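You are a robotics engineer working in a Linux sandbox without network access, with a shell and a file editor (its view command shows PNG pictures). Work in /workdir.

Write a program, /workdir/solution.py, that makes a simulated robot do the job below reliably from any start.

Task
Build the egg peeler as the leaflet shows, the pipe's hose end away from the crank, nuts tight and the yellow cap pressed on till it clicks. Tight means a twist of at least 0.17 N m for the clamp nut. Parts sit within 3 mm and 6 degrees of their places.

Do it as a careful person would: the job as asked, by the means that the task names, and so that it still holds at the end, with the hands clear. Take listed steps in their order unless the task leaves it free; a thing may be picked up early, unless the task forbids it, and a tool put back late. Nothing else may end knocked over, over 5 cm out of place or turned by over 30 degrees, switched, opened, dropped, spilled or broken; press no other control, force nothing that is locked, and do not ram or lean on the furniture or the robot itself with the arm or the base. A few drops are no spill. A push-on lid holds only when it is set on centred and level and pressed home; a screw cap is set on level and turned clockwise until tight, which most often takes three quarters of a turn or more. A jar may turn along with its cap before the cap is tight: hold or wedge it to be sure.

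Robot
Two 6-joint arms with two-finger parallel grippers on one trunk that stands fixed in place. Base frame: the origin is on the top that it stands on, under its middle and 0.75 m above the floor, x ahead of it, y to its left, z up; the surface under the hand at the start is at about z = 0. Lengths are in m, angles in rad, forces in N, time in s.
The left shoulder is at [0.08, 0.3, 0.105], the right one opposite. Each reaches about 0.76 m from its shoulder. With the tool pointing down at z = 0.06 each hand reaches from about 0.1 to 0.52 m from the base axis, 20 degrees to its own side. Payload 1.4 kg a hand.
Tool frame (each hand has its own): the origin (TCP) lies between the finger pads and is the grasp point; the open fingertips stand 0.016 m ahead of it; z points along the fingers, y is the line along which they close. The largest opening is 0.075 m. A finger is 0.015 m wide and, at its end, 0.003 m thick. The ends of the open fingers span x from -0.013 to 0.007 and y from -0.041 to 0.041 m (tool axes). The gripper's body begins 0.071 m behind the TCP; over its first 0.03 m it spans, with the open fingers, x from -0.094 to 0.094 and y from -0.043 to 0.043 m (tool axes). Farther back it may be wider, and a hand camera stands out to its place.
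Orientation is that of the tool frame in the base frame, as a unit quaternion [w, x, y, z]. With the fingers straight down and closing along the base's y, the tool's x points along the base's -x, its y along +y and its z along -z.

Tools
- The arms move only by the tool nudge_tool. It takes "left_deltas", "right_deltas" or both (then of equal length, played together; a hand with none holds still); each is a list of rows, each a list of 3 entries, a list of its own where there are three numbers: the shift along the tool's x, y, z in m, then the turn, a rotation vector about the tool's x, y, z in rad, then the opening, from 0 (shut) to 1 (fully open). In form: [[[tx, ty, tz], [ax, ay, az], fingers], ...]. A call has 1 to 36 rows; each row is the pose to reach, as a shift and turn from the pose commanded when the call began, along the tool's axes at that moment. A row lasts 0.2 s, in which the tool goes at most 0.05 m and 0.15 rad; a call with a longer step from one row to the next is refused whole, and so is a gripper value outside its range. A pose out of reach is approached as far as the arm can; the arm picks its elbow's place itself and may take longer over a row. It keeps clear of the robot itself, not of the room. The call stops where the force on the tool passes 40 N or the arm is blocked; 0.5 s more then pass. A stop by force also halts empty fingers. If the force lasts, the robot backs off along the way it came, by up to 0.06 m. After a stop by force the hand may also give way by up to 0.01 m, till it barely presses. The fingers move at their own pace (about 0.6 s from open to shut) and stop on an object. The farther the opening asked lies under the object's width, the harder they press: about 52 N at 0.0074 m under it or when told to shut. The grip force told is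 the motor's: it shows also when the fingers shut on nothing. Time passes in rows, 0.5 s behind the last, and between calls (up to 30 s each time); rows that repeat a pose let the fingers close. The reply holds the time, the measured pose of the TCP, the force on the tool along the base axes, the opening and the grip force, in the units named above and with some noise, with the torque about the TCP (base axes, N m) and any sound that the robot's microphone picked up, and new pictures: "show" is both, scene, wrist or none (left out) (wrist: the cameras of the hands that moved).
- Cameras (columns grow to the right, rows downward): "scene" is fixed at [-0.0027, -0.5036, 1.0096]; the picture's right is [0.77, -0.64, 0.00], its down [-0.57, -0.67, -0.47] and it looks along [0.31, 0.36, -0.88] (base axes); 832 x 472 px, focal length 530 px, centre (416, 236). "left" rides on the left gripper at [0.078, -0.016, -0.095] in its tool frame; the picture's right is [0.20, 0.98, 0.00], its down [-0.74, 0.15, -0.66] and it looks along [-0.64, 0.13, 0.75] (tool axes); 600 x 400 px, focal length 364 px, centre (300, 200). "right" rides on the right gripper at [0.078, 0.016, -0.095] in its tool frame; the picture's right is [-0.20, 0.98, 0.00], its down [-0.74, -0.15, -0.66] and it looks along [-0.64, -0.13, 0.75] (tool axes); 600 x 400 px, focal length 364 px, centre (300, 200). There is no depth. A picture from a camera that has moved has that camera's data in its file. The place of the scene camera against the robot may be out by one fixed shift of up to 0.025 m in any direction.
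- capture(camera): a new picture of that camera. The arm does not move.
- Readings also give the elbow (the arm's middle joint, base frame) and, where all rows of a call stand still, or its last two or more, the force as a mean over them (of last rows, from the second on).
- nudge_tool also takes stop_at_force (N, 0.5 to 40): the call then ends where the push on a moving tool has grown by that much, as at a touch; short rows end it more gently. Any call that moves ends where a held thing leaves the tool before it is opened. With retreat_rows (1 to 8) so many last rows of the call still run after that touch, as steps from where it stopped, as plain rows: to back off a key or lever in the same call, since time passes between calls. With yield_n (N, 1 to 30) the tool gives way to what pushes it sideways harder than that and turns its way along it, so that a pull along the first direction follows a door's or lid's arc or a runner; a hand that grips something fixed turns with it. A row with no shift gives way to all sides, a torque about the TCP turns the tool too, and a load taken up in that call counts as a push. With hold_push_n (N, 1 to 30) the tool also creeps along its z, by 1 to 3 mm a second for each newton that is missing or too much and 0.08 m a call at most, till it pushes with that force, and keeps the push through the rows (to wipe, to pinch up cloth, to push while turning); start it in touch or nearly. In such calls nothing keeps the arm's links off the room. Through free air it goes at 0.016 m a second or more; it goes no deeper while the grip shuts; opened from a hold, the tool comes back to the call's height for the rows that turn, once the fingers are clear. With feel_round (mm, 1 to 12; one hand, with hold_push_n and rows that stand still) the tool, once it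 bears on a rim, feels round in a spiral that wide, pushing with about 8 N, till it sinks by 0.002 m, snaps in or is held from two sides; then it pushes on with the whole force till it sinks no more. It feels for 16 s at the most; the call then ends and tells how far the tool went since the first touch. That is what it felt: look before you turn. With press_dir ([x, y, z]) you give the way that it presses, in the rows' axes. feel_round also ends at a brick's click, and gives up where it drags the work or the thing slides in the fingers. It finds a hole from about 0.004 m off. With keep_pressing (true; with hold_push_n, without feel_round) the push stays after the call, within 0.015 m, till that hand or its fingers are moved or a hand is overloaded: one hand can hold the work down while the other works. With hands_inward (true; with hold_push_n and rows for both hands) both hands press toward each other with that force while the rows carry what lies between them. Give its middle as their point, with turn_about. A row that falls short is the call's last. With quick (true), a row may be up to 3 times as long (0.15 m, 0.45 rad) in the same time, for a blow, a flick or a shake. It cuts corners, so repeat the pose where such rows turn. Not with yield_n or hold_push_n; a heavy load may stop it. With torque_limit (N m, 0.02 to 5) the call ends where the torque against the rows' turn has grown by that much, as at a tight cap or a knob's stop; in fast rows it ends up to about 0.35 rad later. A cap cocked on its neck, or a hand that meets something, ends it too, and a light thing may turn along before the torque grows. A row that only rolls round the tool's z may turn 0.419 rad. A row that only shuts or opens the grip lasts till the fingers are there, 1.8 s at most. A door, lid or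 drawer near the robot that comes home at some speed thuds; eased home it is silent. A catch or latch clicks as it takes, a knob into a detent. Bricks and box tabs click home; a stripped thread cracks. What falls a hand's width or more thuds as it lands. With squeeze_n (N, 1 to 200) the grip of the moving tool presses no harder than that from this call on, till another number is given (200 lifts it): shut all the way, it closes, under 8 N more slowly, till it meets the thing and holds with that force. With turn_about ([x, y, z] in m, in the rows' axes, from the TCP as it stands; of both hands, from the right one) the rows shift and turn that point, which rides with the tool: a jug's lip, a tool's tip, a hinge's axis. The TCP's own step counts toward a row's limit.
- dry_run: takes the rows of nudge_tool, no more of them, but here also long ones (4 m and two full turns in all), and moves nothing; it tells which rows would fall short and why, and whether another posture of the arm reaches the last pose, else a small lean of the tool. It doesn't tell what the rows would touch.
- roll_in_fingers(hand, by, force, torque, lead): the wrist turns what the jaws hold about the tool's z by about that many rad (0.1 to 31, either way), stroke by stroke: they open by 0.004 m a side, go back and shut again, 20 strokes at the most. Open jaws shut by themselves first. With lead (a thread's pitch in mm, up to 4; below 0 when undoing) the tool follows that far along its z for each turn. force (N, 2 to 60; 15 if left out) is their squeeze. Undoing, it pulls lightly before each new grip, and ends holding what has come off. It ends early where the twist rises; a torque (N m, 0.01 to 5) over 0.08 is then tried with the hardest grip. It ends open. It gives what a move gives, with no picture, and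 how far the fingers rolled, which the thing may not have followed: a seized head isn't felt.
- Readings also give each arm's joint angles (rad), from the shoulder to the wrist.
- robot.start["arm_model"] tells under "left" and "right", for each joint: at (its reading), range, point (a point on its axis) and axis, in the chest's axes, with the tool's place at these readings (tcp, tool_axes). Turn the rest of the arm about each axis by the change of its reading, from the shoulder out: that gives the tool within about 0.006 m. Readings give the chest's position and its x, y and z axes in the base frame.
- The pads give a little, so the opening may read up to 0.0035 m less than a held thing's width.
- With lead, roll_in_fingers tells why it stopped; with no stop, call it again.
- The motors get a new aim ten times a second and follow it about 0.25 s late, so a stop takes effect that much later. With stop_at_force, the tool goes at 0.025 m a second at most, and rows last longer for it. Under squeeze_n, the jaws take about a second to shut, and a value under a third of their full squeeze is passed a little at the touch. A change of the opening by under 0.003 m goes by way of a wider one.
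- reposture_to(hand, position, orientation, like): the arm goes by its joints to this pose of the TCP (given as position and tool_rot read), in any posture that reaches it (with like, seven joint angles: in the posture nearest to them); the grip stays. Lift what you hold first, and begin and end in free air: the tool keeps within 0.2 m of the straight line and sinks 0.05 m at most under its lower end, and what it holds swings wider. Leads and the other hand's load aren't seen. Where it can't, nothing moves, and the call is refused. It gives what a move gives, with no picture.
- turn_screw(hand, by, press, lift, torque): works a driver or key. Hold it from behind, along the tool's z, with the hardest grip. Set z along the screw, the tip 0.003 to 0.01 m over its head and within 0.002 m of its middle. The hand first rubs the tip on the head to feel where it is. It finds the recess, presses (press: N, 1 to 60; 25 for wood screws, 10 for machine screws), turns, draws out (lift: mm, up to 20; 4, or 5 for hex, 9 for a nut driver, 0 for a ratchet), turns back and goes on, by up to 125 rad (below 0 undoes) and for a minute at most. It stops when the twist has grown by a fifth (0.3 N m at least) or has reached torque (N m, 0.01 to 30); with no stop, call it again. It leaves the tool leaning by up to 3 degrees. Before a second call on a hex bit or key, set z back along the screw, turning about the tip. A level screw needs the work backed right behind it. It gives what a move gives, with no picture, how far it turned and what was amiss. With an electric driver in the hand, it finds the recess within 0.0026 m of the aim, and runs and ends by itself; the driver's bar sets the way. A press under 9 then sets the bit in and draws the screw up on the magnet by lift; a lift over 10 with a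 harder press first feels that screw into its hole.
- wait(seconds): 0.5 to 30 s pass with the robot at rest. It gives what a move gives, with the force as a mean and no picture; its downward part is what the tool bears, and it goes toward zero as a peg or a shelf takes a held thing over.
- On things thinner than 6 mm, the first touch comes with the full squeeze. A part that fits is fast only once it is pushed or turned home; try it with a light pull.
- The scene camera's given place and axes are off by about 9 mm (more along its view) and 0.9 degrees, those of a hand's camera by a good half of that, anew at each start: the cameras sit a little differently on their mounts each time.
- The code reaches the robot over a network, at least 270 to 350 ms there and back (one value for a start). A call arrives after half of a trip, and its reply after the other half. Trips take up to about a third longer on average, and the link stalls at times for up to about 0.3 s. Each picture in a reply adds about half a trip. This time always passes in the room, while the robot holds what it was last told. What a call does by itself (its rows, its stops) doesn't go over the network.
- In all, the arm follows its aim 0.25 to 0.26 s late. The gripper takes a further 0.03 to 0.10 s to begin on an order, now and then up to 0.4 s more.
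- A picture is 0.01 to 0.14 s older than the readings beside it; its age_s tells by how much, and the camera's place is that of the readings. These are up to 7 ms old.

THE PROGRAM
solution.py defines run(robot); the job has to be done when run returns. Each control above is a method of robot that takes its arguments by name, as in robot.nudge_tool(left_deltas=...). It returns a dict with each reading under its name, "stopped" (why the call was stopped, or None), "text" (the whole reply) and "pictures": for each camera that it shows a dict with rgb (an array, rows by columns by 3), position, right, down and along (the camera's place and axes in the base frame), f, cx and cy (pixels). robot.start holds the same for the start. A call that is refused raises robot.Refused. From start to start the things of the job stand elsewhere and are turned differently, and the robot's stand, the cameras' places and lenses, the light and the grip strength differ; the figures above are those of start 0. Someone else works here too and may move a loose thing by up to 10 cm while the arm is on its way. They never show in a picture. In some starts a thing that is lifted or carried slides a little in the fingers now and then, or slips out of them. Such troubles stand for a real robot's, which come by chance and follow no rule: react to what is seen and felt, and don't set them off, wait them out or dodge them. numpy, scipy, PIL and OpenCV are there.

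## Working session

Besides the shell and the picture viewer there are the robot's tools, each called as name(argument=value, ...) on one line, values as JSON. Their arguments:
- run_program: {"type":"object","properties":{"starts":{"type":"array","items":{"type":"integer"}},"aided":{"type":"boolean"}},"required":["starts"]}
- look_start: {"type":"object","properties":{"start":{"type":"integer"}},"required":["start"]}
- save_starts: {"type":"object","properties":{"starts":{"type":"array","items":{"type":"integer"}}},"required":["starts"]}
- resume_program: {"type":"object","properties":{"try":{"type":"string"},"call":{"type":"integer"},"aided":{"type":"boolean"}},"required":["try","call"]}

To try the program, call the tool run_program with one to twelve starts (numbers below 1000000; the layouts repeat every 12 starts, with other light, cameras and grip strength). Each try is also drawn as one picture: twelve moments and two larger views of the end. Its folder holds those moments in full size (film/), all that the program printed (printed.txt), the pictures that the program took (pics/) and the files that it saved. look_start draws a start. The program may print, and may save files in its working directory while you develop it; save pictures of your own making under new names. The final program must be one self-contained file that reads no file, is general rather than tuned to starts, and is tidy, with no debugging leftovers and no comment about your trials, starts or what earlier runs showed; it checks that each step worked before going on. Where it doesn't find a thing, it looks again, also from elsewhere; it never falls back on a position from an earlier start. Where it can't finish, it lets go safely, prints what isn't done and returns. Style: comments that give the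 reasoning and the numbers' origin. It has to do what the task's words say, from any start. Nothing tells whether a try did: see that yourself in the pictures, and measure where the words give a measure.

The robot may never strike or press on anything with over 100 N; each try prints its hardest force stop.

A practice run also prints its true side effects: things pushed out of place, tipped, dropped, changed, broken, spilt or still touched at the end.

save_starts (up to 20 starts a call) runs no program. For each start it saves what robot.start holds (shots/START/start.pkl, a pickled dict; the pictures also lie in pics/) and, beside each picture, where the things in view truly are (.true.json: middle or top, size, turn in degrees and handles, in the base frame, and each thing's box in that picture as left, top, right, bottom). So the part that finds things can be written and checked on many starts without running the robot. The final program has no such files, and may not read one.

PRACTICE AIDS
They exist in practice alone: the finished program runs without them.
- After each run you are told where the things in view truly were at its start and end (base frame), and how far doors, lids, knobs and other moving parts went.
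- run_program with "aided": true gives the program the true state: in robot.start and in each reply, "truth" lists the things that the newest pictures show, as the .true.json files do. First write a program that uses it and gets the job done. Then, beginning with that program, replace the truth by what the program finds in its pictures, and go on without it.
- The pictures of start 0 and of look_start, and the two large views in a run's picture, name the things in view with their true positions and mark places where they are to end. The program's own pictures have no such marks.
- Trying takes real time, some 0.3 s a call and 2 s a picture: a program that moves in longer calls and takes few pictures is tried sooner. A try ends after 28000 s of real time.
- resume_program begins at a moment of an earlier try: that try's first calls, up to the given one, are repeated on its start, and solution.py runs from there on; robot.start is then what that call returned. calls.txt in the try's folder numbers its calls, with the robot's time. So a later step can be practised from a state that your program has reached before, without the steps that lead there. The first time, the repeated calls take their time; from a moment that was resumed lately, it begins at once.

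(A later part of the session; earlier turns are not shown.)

```bash
cd /workdir && ls -t runs | head -6; ls runs/024*; free -m; df -h /workdir /tmp | tail -2; cat runs/024_start2/notes.txt | cut -c1-220 | head -80
```

```text
024_start2
024_start1
024_start6
024_start8
023_start1
022_start1
runs/024_start1:
notes.txt
pics
printed.txt
solution.py

runs/024_start2:
calls.txt
film
film.png
log.pkl
notes.txt
pics
printed.txt
solution.py

runs/024_start6:
notes.txt
pics
printed.txt
solution.py

runs/024_start8:
notes.txt
pics
printed.txt
solution.py
               total        used        free      shared  buff/cache   available
Mem:            3984         269        3804          13          70        3715
Swap:              0           0           0
/dev/vda        252G  2.1G   80G   3% /
/dev/vda        252G  2.1G   80G   3% /
38 181 SURVEYED [('frame', 332, 106, 0.0), ('tray', 380, -222, np.float64(0.69)), ('tray', 382, 409, np.float64(0.69)), ('roller', 372, 421, np.float64(0.6)), ('roller', 426, 421, np.float64(0.66)), ('pan', 272, 377, np.
41 195  see shell pan left 0.78 0.73 [-1.3 -2.1 0.1 -1.7 -1.2 0.1]
41 195 PICK shell pan left 0.36 [271.2 375.3 20.5] [-16.0 0.0 9.0] [0.3 -0.4 -10.0] False
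43 198  see shell pan left 0.55 0.78 [-0.1 0.1 -2.7 1.9 -2.3 -1.1]
49 208  gap 53.30 54.00 off [0.2 -0.5 -0.3 0.2 0.1 0.0]
52 216   load 0.41 0.88 [-3.2 0.7 -0.7 -0.6 1.7 0.1]
54 221   frame 0.74 0.20 [-1.0 0.6 -0.1 0.1 0.0 0.1]
60 230   load 0.42 0.89 [-0.1 0.1 0.1 -0.4 -0.1 0.0]
60 230   frame 0.69 0.09 [0.5 -0.1 0.2 -0.1 -0.0 0.0]
60 230   off [-0.0 0.1 0.2 0.1 -0.0 0.1]
61 234    !  stopped in row 6 (left hand): the force on the tool changed by as much as was asked; the commanded pose now lies on the row's line, as far along as th
61 234  down [-2.0 0.9 63.3 0.1 -0.1 0.2] [-0.1 0.5 -0.5] stopped in row 6 (left hand): the force on the tool changed 
62 235   load 0.40 0.89 [0.2 -0.0 -0.3 0.2 -1.0 -0.1]
64 246  wriggled [-1.1 0.9 62.4 0.2 0.1 -0.2] [-0.5 0.5 2.6] 
65 248    !  stopped in row 8 (left hand): the force on the tool changed by as much as was asked; the commanded pose now lies on the row's line, as far along as th
65 248  down [-2.2 0.3 47.1 0.3 -0.1 0.0] [-0.8 -0.6 -0.6] stopped in row 8 (left hand): the force on the tool changed 
66 250   load 0.39 0.68 [2.8 -0.5 -4.7 1.4 -13.2 0.3]
68 254 TROUBLE the shell pan can't be fitted as it is held
71 259   load 0.54 0.73 [-0.6 -0.2 -0.0 3.2 2.3 -0.1]
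74 274   load 0.55 0.72 [-0.0 0.1 0.1 0.3 0.0 0.0]
76 278   load 0.54 0.72 [0.0 0.0 -0.2 0.1 -0.3 0.0]
78 283 SET shell pan [460.0 0.0 14.0] [0.4 -1.6 2.8 -0.3 -0.8 -0.3] 
83 292  see shell pan left 0.81 0.54 [5.3 -3.1 -0.3 2.3 4.2 -0.6]
83 292 PICK shell pan left 3.28 [465.3 -3.1 13.7] [-16.0 -1.9 12.8] [1.2 -1.1 -9.9] False
85 295  see shell pan left 0.70 0.77 [0.3 -1.9 -1.9 -2.0 -3.7 0.3]
91 305  gap 56.50 54.00 off [0.4 -0.5 0.8 0.1 -0.1 0.3]
94 310 TROUBLE the fingers missed the shell pan
97 321  see shell pan left 0.77 0.73 [4.8 -4.4 1.3 -1.1 -0.7 -0.7]
97 321 PICK shell pan left 2.14 [470.4 -9.4 13.1] [30.0 -0.0 9.0] [0.0 -0.1 -10.0] False
99 324  see shell pan left 0.68 0.92 [-0.8 -1.6 -0.6 0.8 0.8 -0.1]
103 331 TROUBLE the hand does not get where it should
107 338  see shell pan left 0.24 0.65 [-15.7 17.2 3.4 1.8 6.5 1.1]
107 338 TROUBLE the shell pan is not where it was
115 374  see shell pan left 0.79 0.69 [-0.1 1.7 3.1 1.9 3.8 -0.2]
115 374 PICK shell pan left 2.92 [463.5 -6.5 10.9] [2.0 -0.0 16.0] [-0.0 -0.1 -10.0] False
118 384  see shell pan left 0.67 0.59 [-2.9 -2.1 1.7 1.5 1.1 0.1]
122 391 TROUBLE the hand does not get where it should
125 396 TROUBLE a move was cut short: out of reach
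127 399  see shell pan left 0.74 0.98 [-1.2 2.2 -0.7 -0.0 -0.4 0.0]
127 399 PICK shell pan left 4.38 [459.4 -6.4 11.9] [29.3 -0.0 9.3] [1.0 1.4 -9.8] False
129 402  see shell pan left 0.60 0.94 [0.3 0.4 0.5 -0.5 -0.9 0.2]
136 414  gap 2.30 54.00 off [-0.6 -0.3 -0.5 0.1 -0.0 -0.4]
139 420 TROUBLE the fingers missed the shell pan
142 431  see shell pan left 0.07 0.79 [9.1 -1.5 0.1 0.9 2.1 8.4]
142 431 TROUBLE the shell pan is not where it was
151 471  see shell pan left 0.82 0.72 [-2.3 -0.9 -0.2 -0.9 -1.3 -0.3]
151 471 PICK shell pan left 0.61 [432.5 27.3 11.8] [-16.0 0.0 9.0] [0.1 -0.1 -10.0] False
153 474  see shell pan left 0.70 0.71 [3.0 -0.3 -1.1 -0.8 -1.1 0.0]
162 489  gap 2.10 54.00 off [0.1 0.2 -0.3 0.4 0.0 0.1]
165 495 TROUBLE the fingers missed the shell pan
168 506  see shell pan left 0.69 0.75 [-7.7 7.4 0.5 2.7 3.3 6.8]
168 506 PICK shell pan left 0.66 [427.7 34.4 11.2] [16.0 0.0 13.0] [-0.3 0.2 -10.0] False
170 509  see shell pan left 0.73 0.85 [-0.4 2.0 0.9 0.4 1.2 0.2]
179 523  gap 2.20 54.00 off [1.0 -0.9 2.1 -0.3 -0.3 -0.1]
182 528 TROUBLE the fingers missed the shell pan
183 530 TROUBLE a move was cut short: out of reach
186 542  see shell pan left 0.71 0.71 [-1.4 13.3 -0.5 -3.7 -6.1 3.3]
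186 542 PICK shell pan left 4.90 [426.0 49.6 11.6] [31.4 0.0 12.5] [-0.1 -2.0 -9.8] False
189 553  see shell pan left 0.71 0.97 [1.5 -3.0 -0.4 2.0 4.1 0.1]
192 559 TROUBLE the hand does not get where it should
Traceback (most recent call last):
  File "/workdir/devtools.py", line 100, in drive
    if stages is None or i in stages: J.build(steps); note_('STAGE',i,'done')
                                      ~~~~~~~^^^^^^^
  File "/tmp/all_1000.py", line 2359, in build
    raise trouble or Trouble(f"the {steps[0].kind.name} can't be brought to its seat")
  File "/tmp/all_1000.py", line 2353, in build
    self.advance([step for step in steps if step not in self.done])
    ~~~~~~~~~~~~^^^^^^^^^^^^^^^^^^^^^^^^^^^^^^^^^^^^^^^^^^^^^^^^^^^
  File "/tmp/all_1000.py", line 2295, in advance
    carry = self.pick(thing, step)
  File "/tmp/all_1000.py", line 1950, in pick
    self.descend(arm, T)
    ~~~~~~~~~~~~^^^^^^^^
  File "/tmp/all_1000.py", line 1903, in descend
    self.settle(arm, arm.true_tool(self.over(arm, T, 0.02)), 1.0 * MM)
    ~~~~~~~~~~~^^^^^^^^^^^^^^^^^^^^^^^^^^^^^^^^^^^^^^^^^^^^^^^^^^^^^^^
  File "/tmp/all_1000.py", line 1483, in settle
    raise Trouble("the hand does not get where it should")
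lib.Trouble: the hand does not get where it should
```

```bash
cd /workdir && for s in 1 6 8; do echo == $s; cat runs/024_start$s/printed.txt | head; ls runs/024_start$s/pics | wc -l; cut -c1-200 runs/024_start$s/notes.txt | head -70; done
```

```text
== 1
346
25 130 SURVEYED [('frame', 330, -4, 0.0), ('tray', 380, -319, np.float64(0.73)), ('tray', 365, 312, np.float64(0.69)), ('pipe', 466, 303, np.float64(0.62)), ('roller', 410, 326, np.float64(0.57)), ('p
28 146  see shell pan left 0.80 0.82 [1.7 -1.8 2.2 -1.9 -1.4 0.1]
28 146 PICK shell pan left 4.64 [163.8 426.4 16.4] [-0.5 0.0 9.4] [-1.1 -3.8 -9.2] [160.0 -60.0 14.0]
30 150  see shell pan left 0.62 0.79 [0.3 0.4 1.0 -0.9 -0.9 -0.0]
37 161  gap 53.90 54.00 off [-0.2 -0.2 -0.2 -0.4 0.3 0.1]
40 172   load 0.53 0.66 [-0.3 0.1 4.2 0.9 -1.2 0.3]
42 176   load 0.54 0.67 [-0.7 0.0 0.1 0.6 0.4 0.1]
47 185 SET shell pan [160.0 -60.0 14.0] [-1.2 -0.5 5.8 -0.2 -0.0 -0.1] 
52 194  see shell pan left 0.83 0.73 [-3.1 -0.7 -1.7 -3.9 0.3 -0.9]
52 194 PICK shell pan left 1.17 [156.9 -60.7 12.3] [16.0 0.0 13.0] [-0.1 -0.7 -10.0] False
55 205  see shell pan left 0.71 0.81 [-1.1 -0.1 -0.5 4.4 -0.5 0.0]
63 218  gap 53.30 54.00 off [-0.8 0.5 -0.1 0.2 0.4 -0.3]
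66 228   load 0.54 0.81 [0.8 -0.5 1.1 1.1 1.2 0.3]
68 233   frame 0.66 0.32 [-0.3 -0.1 -0.1 -0.0 0.0 -0.0]
74 243   load 0.56 0.80 [0.1 -0.1 -0.2 0.8 0.2 -0.1]
74 243   frame 0.82 0.07 [0.4 -0.1 -0.4 -0.1 -0.0 0.0]
74 243   off [-0.9 -0.1 0.2 0.4 0.9 -0.1]
79 250   load 0.57 0.80 [0.0 -0.0 -0.0 0.2 -0.0 -0.0]
79 250   frame 0.85 0.07 [-0.2 -0.0 -0.0 0.0 -0.0 -0.0]
79 250   off [0.3 0.1 1.9 0.1 0.0 0.3]
80 252    !  stopped in row 6 (left hand): the force on the tool changed by as much as was asked; the commanded pose now lies on the row's line, as far along as th
80 252  down [0.4 1.0 66.9 0.1 -0.5 0.4] [-0.2 2.0 -0.8] stopped in row 6 (left hand): the force on the tool changed 
81 254   load 0.57 0.80 [-0.0 -0.0 0.0 0.0 0.0 -0.0]
83 263  wriggled [0.4 -1.1 60.4 0.0 0.3 -0.3] [0.1 -0.4 -0.2] 
84 267  down [0.9 -1.3 1.1 -0.4 -0.1 -0.2] [0.0 -0.2 3.3] 
85 268   load 0.57 0.73 [1.6 -0.0 -0.7 -0.5 -0.3 0.1]
89 274   frame 0.72 0.39 [0.6 0.1 -0.2 0.1 -0.0 0.1]
89 274  seated shell pan 0.60 0.75 [0.0 -0.4 -0.2 0.3 2.5 -0.4]
89 274 STAGE 0 done
91 278  see bearing block left 0.06 0.60 [-6.9 9.1 -11.9 0.4 1.9 2.5]
91 278 TROUBLE the bearing block is not where it was
99 314  see bearing block left 0.70 0.74 [1.0 0.1 -0.4 0.1 0.2 0.2]
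99 314 PICK bearing block left 0.41 [519.7 110.8 13.1] [0.0 -3.4 11.5] [-0.0 -1.7 -9.8] False
101 317  see bearing block left 0.70 0.84 [0.8 -0.3 -0.9 -0.2 -1.8 -0.3]
108 327  gap 17.10 17.90 off [0.0 -0.5 -0.8 0.0 -0.1 -0.0]
111 337   load 0.77 0.61 [0.2 -0.1 -0.5 1.1 0.0 0.1]
111 337   frame 0.70 0.29 [-0.7 -0.6 -0.4 -0.0 0.2 -0.3]
115 343   load 0.75 0.61 [0.0 -0.0 -0.1 -0.1 0.0 0.0]
115 343   frame 0.70 0.26 [0.4 0.2 0.3 0.0 0.1 0.0]
115 343   off [-0.7 0.1 -0.1 0.2 -0.1 -0.1]
120 350   load 0.75 0.61 [0.0 -0.0 -0.0 -0.1 0.0 -0.0]
120 350   frame 0.66 0.26 [0.6 0.6 0.2 -0.1 0.1 0.0]
120 350   off [-0.3 -0.8 1.2 0.0 -0.1 0.0]
124 355   load 0.75 0.61 [0.0 0.0 -0.0 -0.1 0.0 0.0]
124 355   frame 0.71 0.26 [-0.3 0.1 -0.4 0.0 0.0 0.1]
124 355   off [0.2 0.1 0.3 0.2 -0.0 0.1]
125 359  down [0.0 -0.2 1.2 0.1 0.1 0.1] [-1.2 0.1 3.1] 
126 360   load 0.72 0.56 [0.1 0.0 -0.1 -0.1 -0.0 -0.0]
130 366   frame 0.65 0.27 [-0.3 -0.6 0.3 0.2 -0.0 0.1]
130 366  seated bearing block 0.67 0.73 [-0.3 -0.1 0.6 -0.4 -0.3 -0.0]
134 382  see bearing block right 0.60 0.48 [0.3 -0.7 0.4 0.3 -0.4 0.1]
134 382 PICK bearing block right 1.01 [172.1 211.9 17.1] [0.0 0.3 9.9] [-3.3 2.8 -9.0] False
136 385  see bearing block right 0.63 0.84 [-0.3 0.1 -0.0 -0.4 0.1 0.0]
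143 396  gap 17.30 17.90 off [-0.3 -0.1 -0.5 -0.0 -0.0 -0.2]
147 409   load 0.65 0.63 [0.6 0.3 0.0 0.1 -0.1 0.1]
149 412   frame 0.61 0.44 [0.2 0.2 0.9 -0.1 -0.0 0.1]
155 422   load 0.69 0.64 [0.1 0.0 -0.1 -0.0 0.0 0.1]
155 422   frame 0.73 0.19 [0.2 -0.9 0.4 0.0 -0.0 -0.1]
155 422   off [-1.2 -0.2 -0.1 -0.2 0.3 -0.2]
160 429   load 0.71 0.64 [0.0 -0.0 -0.0 -0.0 0.0 0.0]
160 429   frame 0.73 0.18 [-0.3 0.1 -0.3 -0.1 0.0 0.0]
160 429   off [0.5 -0.2 0.4 -0.1 -0.1 0.3]
165 436   load 0.69 0.64 [-0.0 0.0 -0.0 -0.0 -0.0 0.0]
165 436   frame 0.72 0.19 [-0.3 0.5 0.1 -0.0 -0.0 0.0]
165 436   off [-0.5 -0.9 -1.1 0.0 0.0 0.1]
170 443   load 0.70 0.64 [0.0 0.0 -0.0 0.0 0.0 0.0]
170 443   frame 0.72 0.17 [-0.2 0.2 -0.2 -0.0 -0.0 0.0]
170 443   off [0.6 0.2 0.1 0.1 -0.2 -0.1]
175 450   load 0.70 0.63 [0.0 0.0 -0.0 -0.0 0.0 0.0]
175 450   frame 0.72 0.18 [-0.2 -0.1 -0.1 0.0 -0.0 0.0]
== 6
394
65 317 SURVEYED [('frame', 332, -113, 0.0), ('tray', 382, 217, np.float64(0.76)), ('roller', 371, 229, np.float64(0.61)), ('pipe', 484, 205, np.float64(0.72)), ('roller', 427, 229, np.float64(0.65)), 
68 328  see shell pan left 0.80 0.74 [0.5 0.3 0.3 -0.8 -1.1 0.3]
68 328 PICK shell pan left 4.07 [234.6 321.5 21.3] [-2.0 0.0 9.0] [0.2 -0.1 -10.0] [200.0 40.0 14.0]
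70 332  see shell pan left 0.69 0.79 [1.0 1.8 -0.5 0.6 2.1 0.1]
75 341  gap 53.20 54.00 off [0.3 0.2 0.2 0.3 -0.0 0.1]
78 349   load 0.53 0.74 [1.3 -0.2 -1.9 2.7 -0.2 0.1]
80 353   load 0.54 0.75 [-0.0 -0.1 -0.0 0.3 -0.3 0.2]
82 358 SET shell pan [200.0 40.0 14.0] [0.2 -0.5 0.2 0.1 0.0 0.1] 
88 376  see shell pan right 0.70 0.74 [0.1 -0.1 -1.7 3.4 0.3 -0.1]
88 376 PICK shell pan right 0.90 [200.1 39.9 12.3] [-3.9 0.0 15.5] [1.7 0.6 -9.8] False
90 379  see shell pan right 0.61 0.72 [1.8 0.0 0.0 -0.8 -0.1 0.0]
96 389  gap 53.40 54.00 off [-0.2 -0.3 -0.3 0.1 -0.0 0.3]
99 397   load 0.55 0.73 [0.9 -0.6 -0.6 -0.3 -0.1 -0.2]
101 400   frame 0.66 0.33 [0.1 -0.6 0.0 -0.0 0.1 -0.1]
107 410   load 0.56 0.72 [0.0 0.0 -0.0 0.1 -0.1 -0.1]
107 410   frame 0.80 0.09 [0.3 -0.6 -0.0 -0.0 -0.0 0.0]
107 410   off [-0.5 0.1 -1.2 -0.0 -0.0 -0.0]
108 415  down [0.8 0.2 0.7 -0.1 0.1 0.0] [0.7 0.4 3.8] 
109 416   load 0.54 0.72 [1.1 0.0 -0.5 0.1 -0.2 -0.1]
113 424   frame 0.70 0.38 [0.2 0.0 0.2 -0.0 0.0 0.0]
113 424  seated shell pan 0.64 0.68 [0.4 -0.7 -0.7 0.8 -0.0 0.2]
113 424 STAGE 0 done
117 442  see bearing block left 0.74 0.58 [-0.6 2.8 -0.9 0.6 0.3 0.0]
117 442 PICK bearing block left 1.08 [76.9 102.2 12.5] [0.0 0.3 9.9] [-5.1 0.0 -8.6] False
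119 446  see bearing block left 0.77 0.91 [1.2 -0.3 0.3 -0.2 -0.2 0.2]
122 451  gap 17.40 17.90 off [0.0 0.1 -0.3 -0.1 0.1 0.2]
125 462   load 0.75 0.67 [0.5 -0.1 -0.3 -0.2 0.1 -0.0]
127 465   frame 0.72 0.47 [-0.7 0.6 -0.9 0.1 -0.0 0.2]
133 475   load 0.74 0.67 [0.0 0.0 -0.0 0.0 0.0 -0.1]
133 475   frame 0.68 0.30 [0.4 0.6 -0.0 0.1 0.2 0.1]
133 475   off [-0.9 -0.2 0.2 -0.4 -0.1 -0.1]
137 481 TROUBLE the hand does not get where it should
140 486   load 0.75 0.67 [-0.0 -0.0 0.0 -0.1 -0.0 0.1]
142 495   load 0.81 0.67 [0.1 0.0 -0.1 0.0 -0.0 0.1]
144 498   load 0.76 0.67 [-0.0 -0.0 0.0 -0.0 -0.0 0.0]
149 506 SET bearing block [78.1 102.0 12.9] [0.6 -0.7 0.2 -0.4 -0.2 -0.0] 
154 515  see bearing block left 0.73 0.58 [-0.3 0.3 -0.5 0.3 0.4 -0.1]
154 515 PICK bearing block left 1.07 [77.8 102.3 12.5] [0.0 0.3 9.9] [-5.1 -0.0 -8.6] False
156 518  see bearing block left 0.77 0.91 [0.7 -0.4 0.2 0.2 -0.3 0.1]
159 523  gap 17.00 17.90 off [-1.1 0.8 -0.3 -0.0 -0.1 0.2]
163 536   load 0.76 0.66 [-0.6 -0.6 0.0 -0.2 0.2 0.0]
163 536   frame 0.72 0.27 [0.6 1.6 -0.8 0.2 0.3 -0.1]
169 545   load 0.74 0.66 [0.0 -0.1 -0.1 -0.1 -0.0 0.1]
169 545   frame 0.63 0.34 [-0.1 -0.1 -0.0 0.2 0.2 0.0]
169 545   off [-0.5 1.0 -0.1 0.0 -0.2 -0.1]
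174 552   load 0.75 0.66 [0.0 -0.0 0.0 0.1 0.0 -0.0]
174 552   frame 0.64 0.34 [-0.4 -0.0 0.1 0.1 0.1 0.0]
174 552   off [0.6 0.5 -1.0 -0.1 -0.2 0.1]
178 558 TROUBLE the hand does not get where it should
181 563   load 0.75 0.66 [-0.0 -0.0 0.1 0.0 0.0 -0.0]
183 572   load 0.80 0.66 [0.1 0.0 -0.1 -0.0 0.0 0.1]
185 576   load 0.77 0.66 [0.0 -0.0 -0.0 -0.0 -0.0 -0.0]
187 579 SET bearing block [78.5 101.8 12.8] [-0.4 0.1 0.3 0.3 -0.0 -0.1] 
194 605  see bearing block right 0.62 0.76 [0.7 -1.6 -0.7 -1.1 -0.2 -0.0]
194 605 PICK bearing block right 1.47 [79.1 100.3 12.3] [0.0 3.4 11.5] [1.8 -0.2 -9.8] False
196 609  see bearing block right 0.66 0.88 [0.7 0.5 -0.7 0.7 -0.2 -0.0]
202 618  gap 17.30 17.90 off [0.3 -0.0 -0.7 -0.2 0.2 0.1]
205 626   load 0.75 0.61 [-0.8 -0.1 -0.3 -0.1 0.3 -0.3]
205 626   frame 0.73 0.32 [-0.4 -2.3 2.1 0.0 -0.4 -0.2]
211 635   load 0.75 0.60 [-0.0 -0.0 0.0 0.1 0.0 0.0]
211 635   frame 0.70 0.28 [-0.2 0.6 -0.4 0.1 -0.0 0.1]
211 635   off [-0.6 -0.4 0.4 -0.3 -0.1 0.0]
216 643   load 0.75 0.60 [0.0 -0.0 -0.0 0.0 0.0 0.0]
216 643   frame 0.71 0.29 [0.1 -0.1 0.4 0.0 0.0 0.0]
216 643   off [-0.8 0.8 -0.4 0.1 0.1 0.1]
221 650   load 0.75 0.60 [-0.0 -0.0 0.0 0.0 -0.0 0.0]
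221 650   frame 0.72 0.28 [0.2 0.2 0.2 0.0 0.0 0.0]
221 650   off [0.2 -0.6 0.1 -0.1 -0.2 -0.1]
226 658   load 0.75 0.60 [0.0 0.0 -0.0 0.0 0.0 -0.0]
226 658   frame 0.70 0.29 [0.1 -0.4 0.3 0.1 -0.0 -0.1]
== 8
360
48 259 SURVEYED [('frame', 322, 163, 0.0), ('tray', 364, -163, np.float64(0.72)), ('tray', 362, 469, np.float64(0.67)), ('roller', 405, 484, np.float64(0.56)), ('pan', 156, 499, np.float64(0.71)), ('g
52 281  see shell pan left 0.68 0.77 [0.1 0.4 -0.8 6.3 -1.7 -0.3]
52 281 PICK shell pan left 0.40 [156.8 499.8 18.3] [-16.0 0.0 9.0] [0.8 0.8 -9.9] False
55 292  see shell pan left 0.69 0.79 [0.3 0.1 -0.9 -6.6 0.6 -0.6]
63 306  gap 53.50 54.00 off [0.3 0.9 -0.2 0.2 0.4 0.1]
66 315   load 0.58 0.85 [0.2 0.7 -0.2 1.1 -0.1 0.1]
68 320   frame 0.70 0.36 [-0.2 0.7 -0.1 -0.1 0.0 -0.2]
74 330   load 0.57 0.85 [0.1 0.0 0.1 -0.1 0.1 -0.1]
74 330   frame 0.85 0.08 [0.3 0.1 -0.1 -0.0 0.0 0.0]
74 330   off [0.1 0.7 -0.6 0.5 0.2 -0.1]
79 338   load 0.58 0.85 [-0.0 0.0 -0.1 0.0 -0.1 -0.0]
79 338   frame 0.85 0.07 [-0.1 -0.0 0.1 0.1 0.0 0.0]
79 338   off [-0.0 -0.6 -0.0 -0.1 -0.0 0.2]
81 340   load 0.57 0.85 [0.0 0.0 0.0 -0.1 0.1 -0.0]
81 340   frame 0.78 0.07 [0.2 0.1 -0.0 -0.0 0.0 0.1]
81 340   off [0.1 0.2 0.1 -0.0 -0.1 -0.3]
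82 343    !  stopped in row 6 (left hand): the force on the tool changed by as much as was asked; the commanded pose now lies on the row's line, as far along as th
82 343  down [0.1 1.1 65.9 0.2 -0.6 0.0] [-0.5 -0.3 -0.2] stopped in row 6 (left hand): the force on the tool changed 
83 344   load 0.57 0.85 [-0.0 -0.0 0.0 0.1 -0.0 -0.0]
85 354  wriggled [1.1 1.7 63.1 0.6 -0.1 -0.3] [-0.5 0.2 2.3] 
86 355    !  stopped in row 4 (left hand): the force on the tool changed by as much as was asked; the commanded pose now lies on the row's line, as far along as th
86 355  down [-1.0 2.5 64.0 0.8 0.0 -0.3] [-3.0 0.4 -1.6] stopped in row 4 (left hand): the force on the tool changed 
87 356   load 0.56 0.85 [-0.0 0.0 0.0 -0.1 0.0 -0.0]
91 363   load 0.58 0.85 [0.0 -0.0 -0.1 0.3 -0.1 -0.0]
93 367   frame 0.76 0.33 [-1.0 0.5 0.1 -0.1 -0.1 0.2]
99 378   load 0.55 0.86 [-0.1 0.1 4.4 0.5 3.3 -0.4]
99 378   frame 0.76 0.08 [1.0 0.3 0.2 0.0 -0.1 0.0]
99 378   off [1.3 -1.4 -2.6 2.6 -0.1 0.3]
103 384 TROUBLE the hand does not get where it should
106 389   load 0.60 0.85 [0.8 -0.0 5.8 0.4 3.1 -0.1]
108 396   load 0.63 0.85 [0.1 0.0 0.2 -0.6 0.2 0.0]
110 399   load 0.63 0.85 [-0.0 -0.0 -0.1 0.1 -0.0 0.0]
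115 408 SET shell pan [157.1 499.9 17.4] [-0.2 0.9 0.1 -0.2 -0.0 0.1] 
120 416  see shell pan left 0.78 0.76 [1.1 -2.0 2.5 -1.7 -3.6 0.5]
120 416 PICK shell pan left 0.65 [158.2 497.8 16.5] [16.0 -0.0 9.0] [0.6 -0.3 -10.0] False
123 427  see shell pan left 0.61 0.89 [-1.6 -0.1 0.6 0.0 -0.7 0.1]
126 433  gap 53.40 54.00 off [0.2 -0.1 0.4 0.1 -0.0 -0.2]
129 442   load 0.55 0.86 [0.1 0.2 -0.1 0.8 0.1 0.1]
131 446   frame 0.74 0.40 [-1.0 -0.6 0.1 0.0 0.1 -0.1]
137 457   load 0.55 0.86 [0.0 0.1 -0.1 -0.0 -0.0 -0.1]
137 457   frame 0.67 0.07 [-0.2 0.0 0.0 0.0 -0.0 -0.0]
137 457   off [0.3 -0.2 0.3 -0.1 -0.1 0.2]
138 460    !  stopped in row 6 (left hand): the force on the tool changed by as much as was asked; the commanded pose now lies on the row's line, as far along as th
138 460  down [-0.6 -0.8 64.4 -0.4 -0.2 0.5] [-0.8 0.5 -0.5] stopped in row 6 (left hand): the force on the tool changed 
139 461   load 0.56 0.86 [0.0 -0.0 0.0 -0.1 0.1 0.0]
141 470  wriggled [0.8 -0.8 57.5 -0.0 -0.1 0.2] [0.1 0.7 -0.2] 
142 474  down [0.8 0.1 -0.4 0.1 -0.6 -0.3] [0.2 0.1 0.4] 
143 476   load 0.59 0.75 [1.4 -0.1 -0.4 0.3 -0.5 0.1]
147 482   frame 0.76 0.34 [0.5 -1.0 -0.3 0.0 -0.1 -0.1]
147 482  seated shell pan 0.66 0.77 [0.1 0.2 -1.2 0.5 0.5 -0.6]
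147 482 STAGE 0 done
149 490  see bearing block left 0.69 0.75 [-0.5 3.1 -0.3 -0.0 -0.2 0.3]
149 490 PICK bearing block left 0.33 [470.5 217.5 12.6] [0.0 3.4 11.5] [1.7 -0.6 -9.8] False
151 493  see bearing block left 0.76 0.86 [0.8 0.3 -0.3 1.4 -0.3 0.0]
158 504  gap 17.50 17.90 off [-0.3 -0.0 -1.1 0.1 0.1 -0.2]
161 510   load 0.79 0.62 [-0.3 -0.3 -0.3 1.3 0.2 -0.2]
161 510   frame 0.62 0.42 [0.0 1.0 -0.2 0.2 0.2 0.0]
167 520   load 0.79 0.62 [0.2 -0.0 -0.2 -0.1 0.1 0.0]
167 520   frame 0.60 0.46 [0.3 0.2 0.3 -0.0 0.0 0.0]
167 520   off [0.1 -0.7 0.6 0.0 0.0 -0.1]
172 527   load 0.79 0.62 [-0.0 0.0 0.0 -0.1 -0.0 0.0]
172 527   frame 0.60 0.47 [0.3 0.7 0.1 -0.0 0.0 0.1]
172 527   off [-0.8 -0.6 0.1 -0.0 -0.0 -0.2]
177 534   load 0.80 0.62 [-0.0 -0.0 0.0 -0.1 -0.0 0.0]
177 534   frame 0.59 0.48 [-0.3 -0.5 -0.3 0.0 0.0 -0.1]
177 534   off [0.4 0.4 0.6 0.1 -0.0 -0.2]
181 540   load 0.80 0.62 [0.0 0.0 -0.0 -0.1 0.0 0.0]
181 540   frame 0.60 0.46 [-0.0 0.3 -0.2 -0.0 0.0 0.0]
181 540   off [0.1 -0.2 -0.2 -0.1 0.1 -0.1]
182 544  down [0.2 0.3 0.4 -0.1 -0.1 -0.1] [-0.2 0.5 3.5] 
```

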